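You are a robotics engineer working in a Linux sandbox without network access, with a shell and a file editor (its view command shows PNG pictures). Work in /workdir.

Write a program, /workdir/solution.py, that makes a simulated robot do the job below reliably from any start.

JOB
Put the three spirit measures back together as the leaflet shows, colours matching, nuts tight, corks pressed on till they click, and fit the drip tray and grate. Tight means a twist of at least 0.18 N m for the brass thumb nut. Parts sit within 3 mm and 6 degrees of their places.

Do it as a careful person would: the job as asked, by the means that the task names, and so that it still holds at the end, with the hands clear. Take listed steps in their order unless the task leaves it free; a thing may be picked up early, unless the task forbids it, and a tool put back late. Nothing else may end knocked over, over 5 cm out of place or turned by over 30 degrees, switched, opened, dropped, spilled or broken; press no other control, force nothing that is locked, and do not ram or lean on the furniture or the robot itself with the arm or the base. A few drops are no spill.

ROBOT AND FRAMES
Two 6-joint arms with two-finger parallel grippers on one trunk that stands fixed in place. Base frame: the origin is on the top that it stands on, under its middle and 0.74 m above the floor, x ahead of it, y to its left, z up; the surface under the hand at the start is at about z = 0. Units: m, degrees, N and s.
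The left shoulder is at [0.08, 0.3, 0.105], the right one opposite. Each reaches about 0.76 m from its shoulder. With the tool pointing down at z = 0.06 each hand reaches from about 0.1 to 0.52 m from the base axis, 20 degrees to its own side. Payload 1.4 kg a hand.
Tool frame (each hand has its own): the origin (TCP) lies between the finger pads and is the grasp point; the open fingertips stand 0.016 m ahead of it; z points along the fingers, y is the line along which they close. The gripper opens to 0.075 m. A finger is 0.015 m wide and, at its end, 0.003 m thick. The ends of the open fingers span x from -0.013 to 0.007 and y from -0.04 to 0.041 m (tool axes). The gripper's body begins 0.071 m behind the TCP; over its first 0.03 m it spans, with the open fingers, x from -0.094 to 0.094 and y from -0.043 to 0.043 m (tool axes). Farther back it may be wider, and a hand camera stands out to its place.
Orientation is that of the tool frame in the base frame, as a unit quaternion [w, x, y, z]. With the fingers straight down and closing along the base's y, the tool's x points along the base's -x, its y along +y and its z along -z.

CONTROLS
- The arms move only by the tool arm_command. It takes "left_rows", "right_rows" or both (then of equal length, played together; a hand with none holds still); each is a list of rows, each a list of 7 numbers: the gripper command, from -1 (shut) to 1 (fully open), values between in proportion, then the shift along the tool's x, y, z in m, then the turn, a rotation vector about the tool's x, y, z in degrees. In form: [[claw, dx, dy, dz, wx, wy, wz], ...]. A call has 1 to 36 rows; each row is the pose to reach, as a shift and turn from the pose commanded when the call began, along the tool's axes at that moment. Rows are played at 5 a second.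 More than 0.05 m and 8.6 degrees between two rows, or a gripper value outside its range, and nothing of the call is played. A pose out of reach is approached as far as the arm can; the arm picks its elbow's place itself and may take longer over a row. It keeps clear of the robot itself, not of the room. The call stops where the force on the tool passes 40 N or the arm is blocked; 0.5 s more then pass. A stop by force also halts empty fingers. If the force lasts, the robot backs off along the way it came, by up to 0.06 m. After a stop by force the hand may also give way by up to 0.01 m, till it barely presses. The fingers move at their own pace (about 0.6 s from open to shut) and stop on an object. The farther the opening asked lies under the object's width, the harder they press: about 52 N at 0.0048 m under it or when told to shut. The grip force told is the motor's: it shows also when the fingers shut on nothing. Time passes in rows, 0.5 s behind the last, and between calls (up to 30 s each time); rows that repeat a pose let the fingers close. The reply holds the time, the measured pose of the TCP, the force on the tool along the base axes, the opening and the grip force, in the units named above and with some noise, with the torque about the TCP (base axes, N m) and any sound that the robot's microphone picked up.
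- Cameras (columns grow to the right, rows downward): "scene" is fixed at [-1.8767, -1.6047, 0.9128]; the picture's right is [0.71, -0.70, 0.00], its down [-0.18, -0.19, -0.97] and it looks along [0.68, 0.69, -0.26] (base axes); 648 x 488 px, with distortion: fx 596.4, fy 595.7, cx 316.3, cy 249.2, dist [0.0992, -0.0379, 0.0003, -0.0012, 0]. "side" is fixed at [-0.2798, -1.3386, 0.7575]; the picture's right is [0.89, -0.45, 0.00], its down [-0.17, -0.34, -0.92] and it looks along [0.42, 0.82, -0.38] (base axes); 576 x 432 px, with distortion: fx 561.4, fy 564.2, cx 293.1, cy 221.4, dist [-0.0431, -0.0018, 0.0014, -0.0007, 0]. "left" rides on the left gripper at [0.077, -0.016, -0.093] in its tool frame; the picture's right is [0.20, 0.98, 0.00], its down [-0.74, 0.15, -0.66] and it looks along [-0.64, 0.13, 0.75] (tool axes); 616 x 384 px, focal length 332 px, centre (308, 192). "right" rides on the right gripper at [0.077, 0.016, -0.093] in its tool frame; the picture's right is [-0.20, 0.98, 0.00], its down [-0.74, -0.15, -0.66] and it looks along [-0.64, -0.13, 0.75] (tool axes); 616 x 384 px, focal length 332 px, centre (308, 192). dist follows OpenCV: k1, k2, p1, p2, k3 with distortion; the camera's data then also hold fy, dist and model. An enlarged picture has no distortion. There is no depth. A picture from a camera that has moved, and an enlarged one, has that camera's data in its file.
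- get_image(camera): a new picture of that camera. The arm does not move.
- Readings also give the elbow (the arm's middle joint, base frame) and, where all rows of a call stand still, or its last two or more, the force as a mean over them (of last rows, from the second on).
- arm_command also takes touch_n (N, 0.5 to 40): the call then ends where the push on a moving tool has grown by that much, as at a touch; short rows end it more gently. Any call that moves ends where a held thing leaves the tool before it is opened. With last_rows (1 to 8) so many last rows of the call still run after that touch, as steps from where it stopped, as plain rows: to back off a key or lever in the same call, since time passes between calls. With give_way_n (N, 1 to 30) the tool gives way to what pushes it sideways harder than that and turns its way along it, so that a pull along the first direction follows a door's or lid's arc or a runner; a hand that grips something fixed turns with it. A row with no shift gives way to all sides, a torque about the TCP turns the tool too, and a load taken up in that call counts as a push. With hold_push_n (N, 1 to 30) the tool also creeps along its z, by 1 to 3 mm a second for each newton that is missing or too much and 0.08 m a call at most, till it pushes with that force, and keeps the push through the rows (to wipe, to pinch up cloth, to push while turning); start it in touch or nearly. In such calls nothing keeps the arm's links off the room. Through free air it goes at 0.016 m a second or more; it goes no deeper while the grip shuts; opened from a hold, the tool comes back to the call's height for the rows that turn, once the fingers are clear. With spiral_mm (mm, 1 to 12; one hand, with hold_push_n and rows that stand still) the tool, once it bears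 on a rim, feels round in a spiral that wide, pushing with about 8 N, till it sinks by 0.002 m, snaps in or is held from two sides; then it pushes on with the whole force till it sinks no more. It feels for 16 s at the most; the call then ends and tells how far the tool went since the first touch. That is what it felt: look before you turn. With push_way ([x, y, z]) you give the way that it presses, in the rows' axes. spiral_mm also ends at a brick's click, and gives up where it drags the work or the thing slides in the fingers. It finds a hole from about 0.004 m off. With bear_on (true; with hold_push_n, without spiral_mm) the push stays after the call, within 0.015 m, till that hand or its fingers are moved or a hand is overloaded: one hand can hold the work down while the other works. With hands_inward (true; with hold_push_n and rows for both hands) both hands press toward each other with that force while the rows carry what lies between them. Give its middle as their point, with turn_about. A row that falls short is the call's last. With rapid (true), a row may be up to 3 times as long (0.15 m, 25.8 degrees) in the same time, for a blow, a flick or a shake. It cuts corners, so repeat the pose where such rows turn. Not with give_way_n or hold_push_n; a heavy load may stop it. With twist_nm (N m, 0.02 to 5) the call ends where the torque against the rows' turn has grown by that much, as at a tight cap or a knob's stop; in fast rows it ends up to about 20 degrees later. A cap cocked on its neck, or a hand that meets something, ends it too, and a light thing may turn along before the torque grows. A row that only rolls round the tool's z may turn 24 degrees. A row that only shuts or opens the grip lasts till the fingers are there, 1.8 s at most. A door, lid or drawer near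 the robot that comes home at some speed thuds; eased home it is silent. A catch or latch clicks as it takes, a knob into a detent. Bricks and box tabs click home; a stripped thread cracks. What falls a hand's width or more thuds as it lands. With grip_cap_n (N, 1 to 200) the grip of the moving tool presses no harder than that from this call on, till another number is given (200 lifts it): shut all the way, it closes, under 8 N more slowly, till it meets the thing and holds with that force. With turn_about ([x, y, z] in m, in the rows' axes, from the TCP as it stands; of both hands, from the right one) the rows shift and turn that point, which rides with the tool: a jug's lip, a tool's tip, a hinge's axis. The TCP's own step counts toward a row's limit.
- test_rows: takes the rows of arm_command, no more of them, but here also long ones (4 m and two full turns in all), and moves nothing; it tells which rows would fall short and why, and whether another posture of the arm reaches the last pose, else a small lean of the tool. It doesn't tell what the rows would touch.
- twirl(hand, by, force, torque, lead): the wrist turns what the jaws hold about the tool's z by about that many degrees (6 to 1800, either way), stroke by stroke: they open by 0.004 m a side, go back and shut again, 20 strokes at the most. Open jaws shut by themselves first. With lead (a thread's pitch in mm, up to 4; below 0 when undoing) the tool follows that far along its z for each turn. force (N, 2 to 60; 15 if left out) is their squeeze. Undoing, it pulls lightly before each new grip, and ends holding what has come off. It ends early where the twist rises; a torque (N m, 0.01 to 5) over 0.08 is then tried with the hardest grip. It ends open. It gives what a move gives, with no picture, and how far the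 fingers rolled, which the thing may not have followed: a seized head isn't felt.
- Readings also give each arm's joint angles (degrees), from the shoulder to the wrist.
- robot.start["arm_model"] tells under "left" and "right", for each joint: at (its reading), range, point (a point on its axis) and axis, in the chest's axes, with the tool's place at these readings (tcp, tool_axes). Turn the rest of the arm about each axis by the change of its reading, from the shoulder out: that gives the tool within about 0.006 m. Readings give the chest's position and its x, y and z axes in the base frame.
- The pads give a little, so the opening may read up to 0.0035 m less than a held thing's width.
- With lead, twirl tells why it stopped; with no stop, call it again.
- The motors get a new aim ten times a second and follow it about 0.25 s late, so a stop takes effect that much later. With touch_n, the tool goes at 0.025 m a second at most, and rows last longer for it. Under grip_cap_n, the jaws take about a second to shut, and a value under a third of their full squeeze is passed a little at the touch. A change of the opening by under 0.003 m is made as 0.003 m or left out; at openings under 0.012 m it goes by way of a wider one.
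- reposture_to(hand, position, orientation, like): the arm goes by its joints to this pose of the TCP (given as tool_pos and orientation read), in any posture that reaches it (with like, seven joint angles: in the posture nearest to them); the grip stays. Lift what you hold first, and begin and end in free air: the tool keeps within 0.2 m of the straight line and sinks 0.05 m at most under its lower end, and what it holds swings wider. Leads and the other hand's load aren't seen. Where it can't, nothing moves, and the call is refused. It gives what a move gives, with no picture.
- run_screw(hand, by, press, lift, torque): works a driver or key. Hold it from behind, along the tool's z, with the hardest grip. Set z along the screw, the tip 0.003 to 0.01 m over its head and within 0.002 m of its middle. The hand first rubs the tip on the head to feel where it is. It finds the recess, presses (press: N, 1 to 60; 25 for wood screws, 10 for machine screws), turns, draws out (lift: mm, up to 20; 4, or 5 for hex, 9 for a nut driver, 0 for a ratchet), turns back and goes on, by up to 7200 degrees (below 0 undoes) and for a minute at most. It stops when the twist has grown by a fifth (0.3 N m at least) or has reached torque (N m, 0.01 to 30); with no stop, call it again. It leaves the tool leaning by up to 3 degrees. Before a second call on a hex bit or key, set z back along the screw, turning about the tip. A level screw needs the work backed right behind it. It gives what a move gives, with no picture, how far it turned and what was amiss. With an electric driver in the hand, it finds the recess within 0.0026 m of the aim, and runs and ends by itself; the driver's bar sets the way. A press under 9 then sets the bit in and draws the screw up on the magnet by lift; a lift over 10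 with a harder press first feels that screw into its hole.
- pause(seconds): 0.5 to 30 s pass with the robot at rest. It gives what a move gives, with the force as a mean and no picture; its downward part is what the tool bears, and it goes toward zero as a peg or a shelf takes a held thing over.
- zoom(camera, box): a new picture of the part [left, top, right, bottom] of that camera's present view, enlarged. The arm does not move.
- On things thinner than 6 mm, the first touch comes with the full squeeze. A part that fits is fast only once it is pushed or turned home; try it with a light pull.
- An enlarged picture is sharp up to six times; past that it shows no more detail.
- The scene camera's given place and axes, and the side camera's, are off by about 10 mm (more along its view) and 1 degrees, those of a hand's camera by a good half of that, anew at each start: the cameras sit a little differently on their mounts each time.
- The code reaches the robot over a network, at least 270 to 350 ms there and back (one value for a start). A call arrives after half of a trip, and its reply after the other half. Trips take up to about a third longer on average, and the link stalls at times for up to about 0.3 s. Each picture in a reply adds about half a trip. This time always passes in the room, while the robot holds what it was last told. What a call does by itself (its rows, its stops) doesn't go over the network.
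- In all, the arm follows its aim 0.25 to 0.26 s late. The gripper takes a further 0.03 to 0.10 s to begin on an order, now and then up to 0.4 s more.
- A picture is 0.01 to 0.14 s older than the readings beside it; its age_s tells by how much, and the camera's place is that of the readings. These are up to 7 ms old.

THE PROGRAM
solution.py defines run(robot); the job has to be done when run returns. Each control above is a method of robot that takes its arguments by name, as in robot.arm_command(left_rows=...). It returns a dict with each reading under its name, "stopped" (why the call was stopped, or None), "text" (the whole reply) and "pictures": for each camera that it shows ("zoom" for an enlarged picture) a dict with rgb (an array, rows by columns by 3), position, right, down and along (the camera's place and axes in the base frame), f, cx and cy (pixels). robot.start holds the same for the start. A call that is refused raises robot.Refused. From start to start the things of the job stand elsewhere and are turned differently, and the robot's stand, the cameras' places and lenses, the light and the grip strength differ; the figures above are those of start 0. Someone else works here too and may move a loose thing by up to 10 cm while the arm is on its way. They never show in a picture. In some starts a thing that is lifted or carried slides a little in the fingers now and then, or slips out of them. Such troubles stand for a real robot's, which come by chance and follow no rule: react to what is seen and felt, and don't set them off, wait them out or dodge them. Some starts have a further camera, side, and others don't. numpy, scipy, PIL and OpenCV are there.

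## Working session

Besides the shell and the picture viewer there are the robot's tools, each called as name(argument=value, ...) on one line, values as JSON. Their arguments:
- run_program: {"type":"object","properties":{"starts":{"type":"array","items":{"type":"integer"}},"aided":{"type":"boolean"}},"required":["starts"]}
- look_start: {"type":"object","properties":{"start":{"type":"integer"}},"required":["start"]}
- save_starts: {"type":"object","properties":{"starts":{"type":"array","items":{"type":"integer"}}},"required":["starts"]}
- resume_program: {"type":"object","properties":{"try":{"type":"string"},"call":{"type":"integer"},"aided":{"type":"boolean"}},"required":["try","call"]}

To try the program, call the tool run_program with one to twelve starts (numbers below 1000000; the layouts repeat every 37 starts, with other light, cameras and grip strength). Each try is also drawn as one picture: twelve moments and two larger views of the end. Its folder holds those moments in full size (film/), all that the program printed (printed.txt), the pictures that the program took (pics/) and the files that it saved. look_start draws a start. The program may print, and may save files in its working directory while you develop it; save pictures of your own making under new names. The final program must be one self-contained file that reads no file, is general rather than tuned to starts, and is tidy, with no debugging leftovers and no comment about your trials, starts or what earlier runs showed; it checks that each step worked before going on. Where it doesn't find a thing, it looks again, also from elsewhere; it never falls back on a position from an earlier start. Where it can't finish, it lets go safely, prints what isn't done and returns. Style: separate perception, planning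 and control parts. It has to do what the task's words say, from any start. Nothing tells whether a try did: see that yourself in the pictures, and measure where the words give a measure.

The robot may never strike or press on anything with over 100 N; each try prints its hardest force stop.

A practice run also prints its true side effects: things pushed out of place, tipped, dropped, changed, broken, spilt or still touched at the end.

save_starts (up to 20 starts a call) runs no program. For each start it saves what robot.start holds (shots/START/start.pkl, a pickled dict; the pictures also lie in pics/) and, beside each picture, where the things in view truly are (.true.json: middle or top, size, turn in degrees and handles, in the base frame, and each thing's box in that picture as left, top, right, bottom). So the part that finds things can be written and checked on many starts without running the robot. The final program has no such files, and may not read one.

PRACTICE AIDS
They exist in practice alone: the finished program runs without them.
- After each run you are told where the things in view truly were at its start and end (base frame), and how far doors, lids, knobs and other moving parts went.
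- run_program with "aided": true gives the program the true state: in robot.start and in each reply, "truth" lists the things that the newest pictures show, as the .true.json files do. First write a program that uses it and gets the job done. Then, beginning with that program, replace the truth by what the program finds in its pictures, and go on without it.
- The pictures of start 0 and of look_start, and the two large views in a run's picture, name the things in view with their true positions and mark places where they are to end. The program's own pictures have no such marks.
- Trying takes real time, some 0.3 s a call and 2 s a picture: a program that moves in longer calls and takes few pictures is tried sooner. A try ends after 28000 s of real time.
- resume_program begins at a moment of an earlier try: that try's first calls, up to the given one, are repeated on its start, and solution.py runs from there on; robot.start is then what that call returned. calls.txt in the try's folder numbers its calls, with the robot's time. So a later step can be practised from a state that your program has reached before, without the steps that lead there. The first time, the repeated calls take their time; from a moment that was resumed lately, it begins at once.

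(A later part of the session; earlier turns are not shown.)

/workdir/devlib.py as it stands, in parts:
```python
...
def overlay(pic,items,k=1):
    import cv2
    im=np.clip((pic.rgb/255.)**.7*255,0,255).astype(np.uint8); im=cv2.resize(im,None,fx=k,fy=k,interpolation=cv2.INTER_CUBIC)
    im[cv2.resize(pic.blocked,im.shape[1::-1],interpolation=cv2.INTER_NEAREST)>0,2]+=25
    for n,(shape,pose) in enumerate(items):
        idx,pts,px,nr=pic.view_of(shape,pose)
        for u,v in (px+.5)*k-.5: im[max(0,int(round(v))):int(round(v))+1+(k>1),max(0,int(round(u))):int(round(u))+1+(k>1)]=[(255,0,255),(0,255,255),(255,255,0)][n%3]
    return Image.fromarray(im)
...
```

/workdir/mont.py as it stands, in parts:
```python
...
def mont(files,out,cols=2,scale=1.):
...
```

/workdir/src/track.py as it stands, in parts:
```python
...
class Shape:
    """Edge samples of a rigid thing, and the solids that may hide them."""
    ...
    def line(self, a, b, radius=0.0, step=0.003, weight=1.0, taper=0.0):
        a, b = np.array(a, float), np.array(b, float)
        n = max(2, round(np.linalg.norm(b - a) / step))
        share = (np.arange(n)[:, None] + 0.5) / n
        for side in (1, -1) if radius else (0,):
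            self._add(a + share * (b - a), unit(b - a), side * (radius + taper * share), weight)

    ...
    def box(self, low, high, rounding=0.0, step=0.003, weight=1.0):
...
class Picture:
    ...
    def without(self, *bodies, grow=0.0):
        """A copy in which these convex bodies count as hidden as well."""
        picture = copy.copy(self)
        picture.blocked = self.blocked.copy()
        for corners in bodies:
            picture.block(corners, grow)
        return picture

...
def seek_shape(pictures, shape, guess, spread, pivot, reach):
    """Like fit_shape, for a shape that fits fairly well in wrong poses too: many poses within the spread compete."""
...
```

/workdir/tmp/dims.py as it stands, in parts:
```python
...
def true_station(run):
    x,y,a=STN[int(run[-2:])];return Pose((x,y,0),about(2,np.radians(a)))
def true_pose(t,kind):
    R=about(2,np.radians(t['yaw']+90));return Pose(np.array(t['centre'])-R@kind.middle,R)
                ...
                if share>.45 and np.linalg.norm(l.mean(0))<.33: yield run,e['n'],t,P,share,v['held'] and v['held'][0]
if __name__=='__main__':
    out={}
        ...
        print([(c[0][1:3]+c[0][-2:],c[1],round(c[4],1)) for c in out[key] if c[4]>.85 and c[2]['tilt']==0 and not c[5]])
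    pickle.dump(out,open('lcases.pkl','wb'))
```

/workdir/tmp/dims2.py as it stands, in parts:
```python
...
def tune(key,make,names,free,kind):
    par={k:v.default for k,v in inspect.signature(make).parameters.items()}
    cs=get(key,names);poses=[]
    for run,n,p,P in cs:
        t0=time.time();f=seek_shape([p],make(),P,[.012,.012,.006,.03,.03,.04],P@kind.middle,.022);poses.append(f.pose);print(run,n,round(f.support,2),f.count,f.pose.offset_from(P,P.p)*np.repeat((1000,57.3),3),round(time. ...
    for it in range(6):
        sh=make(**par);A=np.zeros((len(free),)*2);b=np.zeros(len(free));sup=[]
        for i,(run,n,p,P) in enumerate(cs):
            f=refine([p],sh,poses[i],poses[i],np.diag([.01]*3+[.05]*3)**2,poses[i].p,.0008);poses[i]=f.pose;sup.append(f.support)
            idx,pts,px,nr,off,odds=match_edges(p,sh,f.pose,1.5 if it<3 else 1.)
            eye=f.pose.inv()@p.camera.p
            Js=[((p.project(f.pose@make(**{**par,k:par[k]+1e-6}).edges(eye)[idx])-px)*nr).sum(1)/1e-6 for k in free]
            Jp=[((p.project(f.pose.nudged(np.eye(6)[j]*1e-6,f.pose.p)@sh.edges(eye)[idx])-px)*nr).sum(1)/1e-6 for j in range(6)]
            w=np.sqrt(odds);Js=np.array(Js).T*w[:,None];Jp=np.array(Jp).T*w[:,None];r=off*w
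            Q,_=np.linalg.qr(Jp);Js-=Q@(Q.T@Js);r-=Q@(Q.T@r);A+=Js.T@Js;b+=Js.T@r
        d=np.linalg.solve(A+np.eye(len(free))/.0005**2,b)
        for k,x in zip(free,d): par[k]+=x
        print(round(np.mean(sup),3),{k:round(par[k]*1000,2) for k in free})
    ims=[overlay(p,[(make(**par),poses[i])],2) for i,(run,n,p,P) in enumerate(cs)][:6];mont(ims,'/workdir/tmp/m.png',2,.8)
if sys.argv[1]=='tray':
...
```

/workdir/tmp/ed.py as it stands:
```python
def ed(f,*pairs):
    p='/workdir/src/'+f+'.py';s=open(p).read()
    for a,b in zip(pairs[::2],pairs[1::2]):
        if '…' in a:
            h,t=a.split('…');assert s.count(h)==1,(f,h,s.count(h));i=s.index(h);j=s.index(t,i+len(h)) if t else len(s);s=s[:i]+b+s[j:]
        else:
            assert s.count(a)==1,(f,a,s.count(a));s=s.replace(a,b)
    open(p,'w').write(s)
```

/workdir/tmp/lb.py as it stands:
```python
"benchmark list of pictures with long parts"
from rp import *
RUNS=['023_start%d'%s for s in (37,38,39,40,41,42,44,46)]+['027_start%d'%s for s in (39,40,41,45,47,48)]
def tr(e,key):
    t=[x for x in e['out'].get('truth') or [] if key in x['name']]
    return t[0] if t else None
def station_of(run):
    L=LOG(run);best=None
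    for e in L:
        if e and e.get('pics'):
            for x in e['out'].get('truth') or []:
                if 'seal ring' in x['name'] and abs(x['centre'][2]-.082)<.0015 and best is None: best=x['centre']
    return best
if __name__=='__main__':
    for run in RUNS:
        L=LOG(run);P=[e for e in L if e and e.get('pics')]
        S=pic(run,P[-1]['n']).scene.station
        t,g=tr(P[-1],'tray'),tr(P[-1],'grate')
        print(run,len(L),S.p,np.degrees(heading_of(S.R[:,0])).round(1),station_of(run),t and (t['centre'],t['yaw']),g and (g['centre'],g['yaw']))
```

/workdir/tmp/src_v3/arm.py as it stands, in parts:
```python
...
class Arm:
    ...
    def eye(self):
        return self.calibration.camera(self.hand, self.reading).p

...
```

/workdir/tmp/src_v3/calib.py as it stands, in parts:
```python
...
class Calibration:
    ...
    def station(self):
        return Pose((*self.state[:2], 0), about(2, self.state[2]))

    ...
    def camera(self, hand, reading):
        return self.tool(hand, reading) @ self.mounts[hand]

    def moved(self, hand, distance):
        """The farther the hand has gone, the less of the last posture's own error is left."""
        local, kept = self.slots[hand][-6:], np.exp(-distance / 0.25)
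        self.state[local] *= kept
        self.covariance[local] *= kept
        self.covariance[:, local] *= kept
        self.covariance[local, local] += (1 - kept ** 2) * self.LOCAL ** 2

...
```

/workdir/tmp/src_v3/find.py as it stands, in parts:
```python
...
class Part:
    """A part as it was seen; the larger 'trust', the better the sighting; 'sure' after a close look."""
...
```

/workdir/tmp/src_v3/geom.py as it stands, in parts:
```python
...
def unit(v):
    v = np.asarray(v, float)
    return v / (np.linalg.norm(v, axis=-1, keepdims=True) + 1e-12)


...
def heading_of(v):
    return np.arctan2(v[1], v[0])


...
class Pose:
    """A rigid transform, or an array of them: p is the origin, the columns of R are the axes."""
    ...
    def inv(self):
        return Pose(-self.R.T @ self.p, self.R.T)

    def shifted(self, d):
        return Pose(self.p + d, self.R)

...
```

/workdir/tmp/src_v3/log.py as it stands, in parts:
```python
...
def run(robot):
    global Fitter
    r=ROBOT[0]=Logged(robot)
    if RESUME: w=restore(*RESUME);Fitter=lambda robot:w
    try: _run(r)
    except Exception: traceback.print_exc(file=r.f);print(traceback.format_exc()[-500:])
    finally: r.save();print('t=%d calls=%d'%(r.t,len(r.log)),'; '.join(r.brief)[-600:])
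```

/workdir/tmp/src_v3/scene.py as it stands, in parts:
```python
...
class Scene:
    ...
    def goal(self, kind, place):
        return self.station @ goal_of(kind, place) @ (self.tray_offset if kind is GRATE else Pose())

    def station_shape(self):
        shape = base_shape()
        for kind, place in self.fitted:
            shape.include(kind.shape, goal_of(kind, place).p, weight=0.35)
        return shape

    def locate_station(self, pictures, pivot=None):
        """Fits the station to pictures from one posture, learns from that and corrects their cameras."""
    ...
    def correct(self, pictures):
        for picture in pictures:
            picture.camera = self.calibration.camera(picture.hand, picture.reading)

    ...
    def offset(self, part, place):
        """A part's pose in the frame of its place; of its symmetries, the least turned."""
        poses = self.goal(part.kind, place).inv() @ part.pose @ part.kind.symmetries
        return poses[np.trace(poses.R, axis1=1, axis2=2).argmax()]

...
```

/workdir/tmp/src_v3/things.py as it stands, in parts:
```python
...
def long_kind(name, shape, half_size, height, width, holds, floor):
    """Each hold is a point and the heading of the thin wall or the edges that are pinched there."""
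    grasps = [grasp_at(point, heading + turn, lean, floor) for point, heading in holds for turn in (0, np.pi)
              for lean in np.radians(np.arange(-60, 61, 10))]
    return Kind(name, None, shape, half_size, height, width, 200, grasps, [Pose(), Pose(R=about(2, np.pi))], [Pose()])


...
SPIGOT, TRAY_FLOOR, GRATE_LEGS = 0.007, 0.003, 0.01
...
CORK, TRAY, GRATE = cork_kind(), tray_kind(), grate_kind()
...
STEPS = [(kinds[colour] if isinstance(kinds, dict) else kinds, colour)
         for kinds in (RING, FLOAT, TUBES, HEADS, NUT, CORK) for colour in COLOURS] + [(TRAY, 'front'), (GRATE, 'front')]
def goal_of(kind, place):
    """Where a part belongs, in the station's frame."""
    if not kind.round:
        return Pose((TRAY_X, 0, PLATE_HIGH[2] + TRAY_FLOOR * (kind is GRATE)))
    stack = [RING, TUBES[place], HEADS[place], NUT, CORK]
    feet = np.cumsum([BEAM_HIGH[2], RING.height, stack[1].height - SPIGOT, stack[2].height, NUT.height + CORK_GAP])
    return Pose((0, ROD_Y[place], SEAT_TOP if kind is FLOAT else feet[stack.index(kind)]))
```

```bash
cd /workdir/tmp; cat > e3.py <<'E'
from ed import ed
ed('things','def tray_kind():…SPIGOT, TRAY_FLOOR',
'''def tray_kind():
    (x, y), top, bead, wall, floor = (0.02715, 0.11), 0.0172, 0.001, 0.0029, 0.0037
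    shape = Shape()
    shape.box((-x, -y, 0), (x, y, floor), bead, weight=0)
    for side in (1, -1):
        shape.box((side * (x - bead) - bead, -y, 0), (side * (x - bead) + bead, y, top), bead, weight=0)
        shape.box((-x, side * (y - bead) - bead, 0), (x, side * (y - bead) + bead, top), bead, weight=0)
        for inset, z, radius, weight in ((bead, top - bead, bead, 1), (bead, bead, bead, 1), (wall, floor, 0, 0.5)):
            shape.line((side * (x - inset), -0.104, z), (side * (x - inset), 0.104, z), radius, 0.004, weight)
            shape.line((-0.021, side * (y - inset), z), (0.021, side * (y - inset), z), radius, 0.002, 1.5 * weight)
    holds = [((-0.026, along, 0.013), np.pi / 2) for along in np.arange(-3, 4) * 0.025]
    holds += [((-0.004, along, 0.013), 0) for along in (0.1087, -0.1087)]
    return long_kind('tray', shape, (x, y), top, 0.003, holds, 0.0065)


def grate_kind():
    shape, half, end, top = Shape(), 0.0027, 0.1055, 0.0128
    for x in np.arange(-2, 3) * 0.01028:
        shape.box((x - half, -end, GRATE_LEGS), (x + half, end, top), weight=0)
        for side in (1, -1):
            shape.line((x + side * half, -0.103, top), (x + side * half, 0.103, top), step=0.006)
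            shape.line((x - 0.0018, side * end, top), (x + 0.0018, side * end, top), weight=2)
    for y in (0.0426, -0.0426):
        shape.box((-0.0014, y - 0.0109, top), (0.0014, y + 0.0109, 0.026), step=0.0021, weight=1.5)
    for y in np.add.outer((-0.1006, 0, 0.1006), (-0.0019, 0.0019)).ravel():
        shape.line((-0.021, y, GRATE_LEGS), (0.021, y, GRATE_LEGS), step=0.002)
    return long_kind('grate', shape, (0.0233, end), 0.026, 0.022, [((0, 0.0426, 0.021), 0)], 0.0148)


''')
E
python3 e3.py; cat > lb2.py <<'E'
from dims import *
import time,multiprocessing as mp
C=pickle.load(open('lcases.pkl','rb'))
def one(a):
    key,(run,n,t,P,share,held)=a;kind=KN[key]
    off=true_station(run).inv()@true_pose(t,kind);goal=goal_of(kind,'front')
    mid=off@kind.middle-goal@kind.middle
    if np.abs(mid[:2]).max()>.035 or mid[2]>.035: return
    g=tr(LOG(run)[n-1],'grate')
    if kind is TRAY and g and np.linalg.norm(np.subtract(g['centre'],t['centre']))<.1: return
    p=pic(run,n);S=p.scene;S.calibration.moved(p.hand,0)
    if run.startswith('023'): S.fitted=list(STEPS[:18])
    else: S.fitted=list(STEPS[:1])
    if kind is GRATE: S.fitted.append(STEPS[18])
    G=S.goal(kind,'front')
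    guess=G.shifted(S.station.R@mid+np.random.default_rng(n).normal(size=3)*.002) if held else G
    ok=S.locate_station([p.without(guess@kind.hull,grow=.002)],G.p);S.correct([p]);G2=S.goal(kind,'front');guess=G2@G.inv()@guess
    ax=np.kron(np.eye(2),G2.R)
    spread=[.004,.004,.004,.02,.25 if kind is GRATE else .03,.025] if held else [.006,.01,.005,.02,.12 if kind is GRATE else .04,.025]
    f=seek_shape([p],kind.shape,guess,ax@np.diag(spread)**2@ax.T,guess@kind.middle,.012 if held else .025)
    o=S.offset(Part(kind,f.pose),'front');e=o@kind.middle-kind.middle-mid
    down=np.degrees(np.arcsin(unit(p.camera.p-G2.p)[2]));along=abs(unit((p.camera.p-G2.p)[:2])@G2.R[:2,1])
    yaw=(np.degrees(heading_of(o.R[:,0]))-np.degrees(heading_of(off.R[:,0]))+90)%180-90
    return key,run[1:3]+run[-2:],n,bool(held),ok,share,down,along,e*1000,yaw,np.degrees(np.arccos(o.R[2,2])),t['tilt'],f.support,mid*1000
if __name__=='__main__':
    jobs=[(k,c) for k in C for c in C[k]]
    with mp.Pool(2) as P: R=[r for r in P.map(one,jobs,8) if r]
    pickle.dump(R,open('lb2.pkl','wb'))
E
cat > lb3.py <<'E'
import pickle,numpy as np,sys
np.set_printoptions(precision=1,suppress=True)
R=pickle.load(open('lb2.pkl','rb'))
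for key in('tray','grate'):
  for held in (False,True):
    Q=[r for r in R if r[0]==key and r[3]==held];E=np.array([r[8] for r in Q])
    print(key,'held' if held else 'free',len(Q),'median',np.median(E,0),'mad',np.median(abs(E-np.median(E,0)),0)*1.48,'bad',(abs(E).max(1)>4).sum(),'support',np.percentile([r[12] for r in Q],[10,50,90]).round(2).tolist())
    for r in [r for r in Q if abs(r[8]).max()>4 or abs(r[10]-r[11])>5][:14]: print('   ',r[1],r[2],r[4],'share %.1f down %d along %.1f'%r[5:8],r[8],'yaw %.1f tilt %.0f/%d sup %.2f'%r[9:13],r[13])
E
time OMP_NUM_THREADS=1 python3 lb2.py; python3 lb3.py
```

```text
tray free 51 median [ 1.1 -0.1 -1.3] mad [0.9 1.4 2.3] bad 16 support [0.51, 0.67, 0.77]
    2337 1243 True share 0.6 down 19 along 0.5 [ 9.3  1.9 -4.1] yaw -1.2 tilt 5/6 sup 0.75 [-3.2 -1.   1.8]
    2339 1302 True share 1.0 down 26 along 1.0 [1.1 1.9 1.2] yaw -0.2 tilt 0/6 sup 0.60 [4.8 1.  1.8]
    2339 1307 True share 1.0 down 51 along 1.0 [-0.2 -1.   0.3] yaw -0.4 tilt 1/6 sup 0.76 [4.8 1.  1.8]
    2339 1310 True share 0.9 down 26 along 1.0 [1.  4.  0.3] yaw -0.1 tilt 4/6 sup 0.60 [4.8 1.  1.8]
    2739 164 True share 1.0 down 74 along 0.7 [ 3.2 -0.7 -6.5] yaw -0.7 tilt 3/1 sup 0.63 [-1.2  2.   4.8]
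    2740 136 True share 0.9 down 45 along 0.7 [ 3.7 24.9  2.9] yaw 0.2 tilt 2/0 sup 0.33 [-0.2 -0.7 -0.2]
    2745 129 True share 1.0 down 72 along 0.7 [ 2.9 -0.3 -7.2] yaw 0.8 tilt 4/1 sup 0.78 [-9.2  3.   9.8]
    2745 131 True share 1.0 down 72 along 0.7 [ 0.8  1.8 -4.6] yaw 0.4 tilt 5/1 sup 0.79 [-8.2  3.   9.8]
    2745 149 True share 0.9 down 55 along 0.4 [ 3.   1.6 -4.2] yaw -0.1 tilt 2/0 sup 0.74 [ 0.8  0.  -0.2]
    2745 169 True share 1.0 down 73 along 0.7 [ 1.  -0.3 -5.4] yaw 0.7 tilt 1/1 sup 0.51 [0.8 1.  8.8]
    2745 171 True share 1.0 down 73 along 0.7 [ 1.8 -0.5 -4.8] yaw 0.6 tilt 4/1 sup 0.62 [0.8 1.  8.8]
    2747 191 True share 0.5 down 41 along 1.0 [ 1.1 -4.8 -0.8] yaw -0.3 tilt 3/1 sup 0.62 [ 0.8 -8.   1.8]
    2747 225 True share 0.6 down 40 along 0.9 [-1.5  9.3  2.8] yaw -0.4 tilt 1/1 sup 0.51 [ -0.2 -19.    1.8]
    2747 228 True share 1.0 down 45 along 0.6 [ 3.4 14.7 -1.9] yaw 0.2 tilt 1/1 sup 0.65 [ -0.2 -19.    1.8]
tray held 67 median [ 0.5 -1.5  0.8] mad [0.7 2.1 1.5] bad 12 support [0.51, 0.59, 0.69]
    2337 1211 True share 0.5 down 13 along 0.6 [-4.7  0.4  3.3] yaw -0.8 tilt 6/1 sup 0.65 [-1.2 -3.   5.8]
    2337 1222 True share 0.5 down 13 along 0.6 [ 5.2 -0.3 -1.4] yaw -1.0 tilt 1/1 sup 0.77 [-3.2 -2.   5.8]
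    2337 1224 True share 0.5 down 14 along 0.6 [ 5.3  1.1 -1.1] yaw -1.3 tilt 1/1 sup 0.73 [-7.2  5.   5.8]
    2337 1230 True share 0.5 down 13 along 0.6 [ 5.1 -0.8 -1.3] yaw -0.8 tilt 1/1 sup 0.73 [-4.2 -2.   5.8]
    2337 1239 True share 0.5 down 13 along 0.6 [ 5.5 -3.3 -1.2] yaw -1.0 tilt 1/1 sup 0.72 [-4.2 -2.   5.8]
    2339 1289 True share 1.0 down 18 along 1.0 [ 1.9 -5.4 -0.4] yaw -1.1 tilt 1/0 sup 0.55 [-0.2  0.  -0.2]
    2339 1343 True share 0.9 down 21 along 0.9 [-0.3 -4.  -0.4] yaw 0.8 tilt 2/2 sup 0.57 [ -0.2 -15.    3.8]
    2739 142 True share 1.0 down 20 along 1.0 [ 2.8 -4.9 -1. ] yaw -0.0 tilt 1/1 sup 0.57 [-0.2  5.   6.8]
    2739 172 True share 1.0 down 17 along 1.0 [ 3.8 -4.8 -1.6] yaw 0.5 tilt 1/1 sup 0.57 [-1.2 -5.   2.8]
    2747 155 True share 0.8 down 30 along 0.9 [ 0.1 -4.9  2.4] yaw -0.4 tilt 0/1 sup 0.48 [ 0.8 -8.   1.8]
    2747 244 True share 1.0 down 16 along 1.0 [ 1.6 -4.2  0.7] yaw 0.2 tilt 1/1 sup 0.61 [ -1.2 -17.    3.8]
    2748 140 True share 0.6 down 41 along 0.8 [0.7 4.1 1.2] yaw -0.3 tilt 2/1 sup 0.62 [-0.2  3.   2.8]
grate free 91 median [-0.2 -0.1 -2.5] mad [1.5 1.1 3.2] bad 49 support [0.43, 0.59, 0.83]
    2339 1443 True share 1.0 down 23 along 0.3 [ 1.5 -0.9 -2.3] yaw 1.0 tilt 1/10 sup 0.70 [ 5.8  3.  12.4]
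    2339 1446 True share 0.9 down 55 along 0.9 [ -5.2  -1.5 -14.8] yaw 3.5 tilt 8/10 sup 0.46 [ 5.8  3.  12.4]
    2339 1502 True share 1.0 down 29 along 0.1 [ 0.6  0.4 -2.5] yaw 5.7 tilt 9/18 sup 0.55 [ 9.8  5.  11.4]
    2339 1505 True share 0.9 down 54 along 0.9 [ 1.1 -0.8 -6. ] yaw 6.4 tilt 9/18 sup 0.44 [ 9.8  5.  11.4]
    2339 1507 True share 1.0 down 64 along 0.1 [-1.1 -0.1 -6. ] yaw 4.7 tilt 9/18 sup 0.43 [ 9.8  5.  11.4]
    2339 1510 True share 1.0 down 35 along 0.0 [-0.6 -0.9 -2.6] yaw 6.1 tilt 10/18 sup 0.56 [ 9.8  5.  11.4]
    2339 1521 True share 1.0 down 31 along 0.0 [-2.2 -0.7 -2.8] yaw 6.5 tilt 10/18 sup 0.55 [ 9.8  5.  11.4]
    2339 1524 True share 0.9 down 54 along 0.9 [ 1.3  3.3 -5.7] yaw 6.2 tilt 7/18 sup 0.44 [ 9.8  5.  11.4]
    2339 1526 True share 1.0 down 64 along 0.1 [-1.3  0.  -5.8] yaw 4.3 tilt 10/18 sup 0.43 [ 9.8  5.  11.4]
    2339 1529 True share 1.0 down 35 along 0.0 [-5.7  0.1 -0.1] yaw 5.7 tilt 6/18 sup 0.56 [ 9.8  5.  11.4]
    2339 1540 True share 1.0 down 30 along 0.0 [-0.3 -0.9 -3.6] yaw 6.0 tilt 9/18 sup 0.54 [ 9.8  5.  11.4]
    2339 1543 True share 0.9 down 54 along 0.9 [-10.2 -10.9  -9.1] yaw 6.3 tilt 9/18 sup 0.43 [ 9.8  5.  11.4]
    2339 1545 True share 1.0 down 64 along 0.1 [ 2.8 -0.2 -3.3] yaw 5.7 tilt 5/18 sup 0.43 [ 9.8  5.  11.4]
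    2339 1548 True share 1.0 down 35 along 0.1 [-5.1  0.  -0.3] yaw 6.2 tilt 6/18 sup 0.57 [ 9.8  5.  11.4]
grate held 100 median [-0.  -0.2 -0.6] mad [1.6 1.  1.2] bad 5 support [0.69, 0.79, 0.84]
    2337 1266 True share 1.0 down 27 along 0.4 [-1.3  0.7  1.1] yaw -1.4 tilt 6/1 sup 0.69 [-1.2 -2.  18.4]
    2339 1406 True share 0.9 down 19 along 0.4 [ 2.  -2.  -0.6] yaw -0.2 tilt 6/0 sup 0.74 [ 1.8 -1.   4.4]
    2339 1408 True share 0.9 down 23 along 0.4 [ 4.5 -2.7 -1.3] yaw -1.8 tilt 5/0 sup 0.74 [-4.2 -1.  18.4]
    2339 1420 True share 0.9 down 23 along 0.4 [ 1.2 -1.2 -1.4] yaw -0.6 tilt 6/1 sup 0.78 [-3.2 -2.  19.4]
    2339 1431 True share 0.9 down 22 along 0.4 [-0.5  0.1 -0.1] yaw 0.3 tilt 14/2 sup 0.77 [-3.2  0.  17.4]
    2339 1458 True share 0.9 down 27 along 0.1 [-1.1  0.1 -0.7] yaw 2.4 tilt 0/10 sup 0.75 [ 1.8  1.  16.4]
    2339 1460 True share 0.9 down 27 along 0.1 [-0.3 -0.2 -1.7] yaw -0.1 tilt 1/9 sup 0.74 [ 1.8  0.  15.4]
    2339 1480 True share 0.9 down 28 along 0.2 [ 1.7  1.  -1.4] yaw -0.0 tilt 1/9 sup 0.74 [-0.2 -2.  18.4]
    2339 1490 True share 0.9 down 27 along 0.2 [-2.8 -0.2 -0.8] yaw 2.5 tilt 18/6 sup 0.88 [ 1.8 -2.  16.4]
    2346 1284 True share 0.9 down 26 along 0.2 [-0.3  0.4 -1. ] yaw -1.2 tilt 14/1 sup 0.73 [-4.2  0.  18.4]
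    2346 1295 True share 0.9 down 22 along 0.2 [ 2.8  2.  -2.1] yaw -0.5 tilt 7/1 sup 0.72 [-1.2 -6.   9.4]
    2346 1304 True share 0.9 down 18 along 0.2 [ 1.3  0.3 -1.3] yaw 0.6 tilt 12/0 sup 0.76 [-1.2 -1.   0.4]
    2739 242 True share 0.9 down 33 along 0.5 [ 0.1 -3.1 -1.3] yaw 0.3 tilt 30/1 sup 0.84 [-1.2 -4.   8.4]
    2739 255 True share 0.9 down 31 along 0.5 [ 1.5  1.2 -0.9] yaw -1.8 tilt 10/0 sup 0.65 [ 0.8 -1.   0.4]
real	2m37.444s
user	5m3.128s
sys	0m2.664s
```

```bash
cd /workdir/tmp; cat > v7.py <<'E'
from dims import *
C=pickle.load(open('lcases.pkl','rb'))
ims=[]
for run,n,t,P,share,held in C['tray']:
    if (run[1:3]+run[-2:],n) in [('2739',142),('2739',172),('2339',1289),('2748',140),('2747',244),('2337',1224)]:
        kind=TRAY;off=true_station(run).inv()@true_pose(t,kind);goal=goal_of(kind,'front');mid=off@kind.middle-goal@kind.middle
        p=pic(run,n);S=p.scene;S.fitted=list(STEPS[:18 if run.startswith('023') else 1]);G=S.goal(kind,'front');guess=G.shifted(S.station.R@mid)
        print(np.sqrt(np.diag(S.calibration.spread(p.hand,p.reading,G.p)))*np.repeat((1000,57.3),3))
        q=p.without(guess@kind.hull,grow=.002)
        S.locate_station([q],G.p);S.correct([p,q]);G2=S.goal(kind,'front');guess=G2@G.inv()@guess
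        print('   ',np.sqrt(np.diag(S.calibration.spread(p.hand,p.reading,G.p)))*np.repeat((1000,57.3),3))
        a=np.array(overlay(q,[(S.station_shape(),S.station)],2));b=np.array(overlay(p,[(Shape(),Pose()),(TRAY.shape,guess)],2))
        m=(b==(0,255,255)).all(2);a[m]=(0,255,255);ims.append(Image.fromarray(a))
mont(ims,'/workdir/tmp/m.png',2,.8)
E
python3 v7.py
```

```text
[0.9076 0.8929 1.0847 0.2185 0.1916 0.1783]
    [0.4478 0.2854 0.2532 0.1023 0.146  0.1285]
[1.0774 1.0148 1.3242 0.2276 0.2133 0.224 ]
    [0.3345 0.2632 0.2947 0.1092 0.1254 0.1504]
[1.9694 1.867  2.4395 0.3954 0.3623 0.3441]
    [0.3236 0.2676 0.2969 0.1166 0.138  0.1578]
[1.0546 0.9949 1.3068 0.2264 0.2125 0.213 ]
    [0.3122 0.2748 0.2815 0.1084 0.1219 0.141 ]
[2.4083 2.2342 2.9878 0.4906 0.4507 0.4213]
    [0.2905 0.3529 0.2813 0.1394 0.1587 0.1386]
[0.8909 1.0421 0.9636 0.2516 0.2256 0.266 ]
    [0.3259 0.5305 0.2827 0.155  0.1691 0.1917]
```

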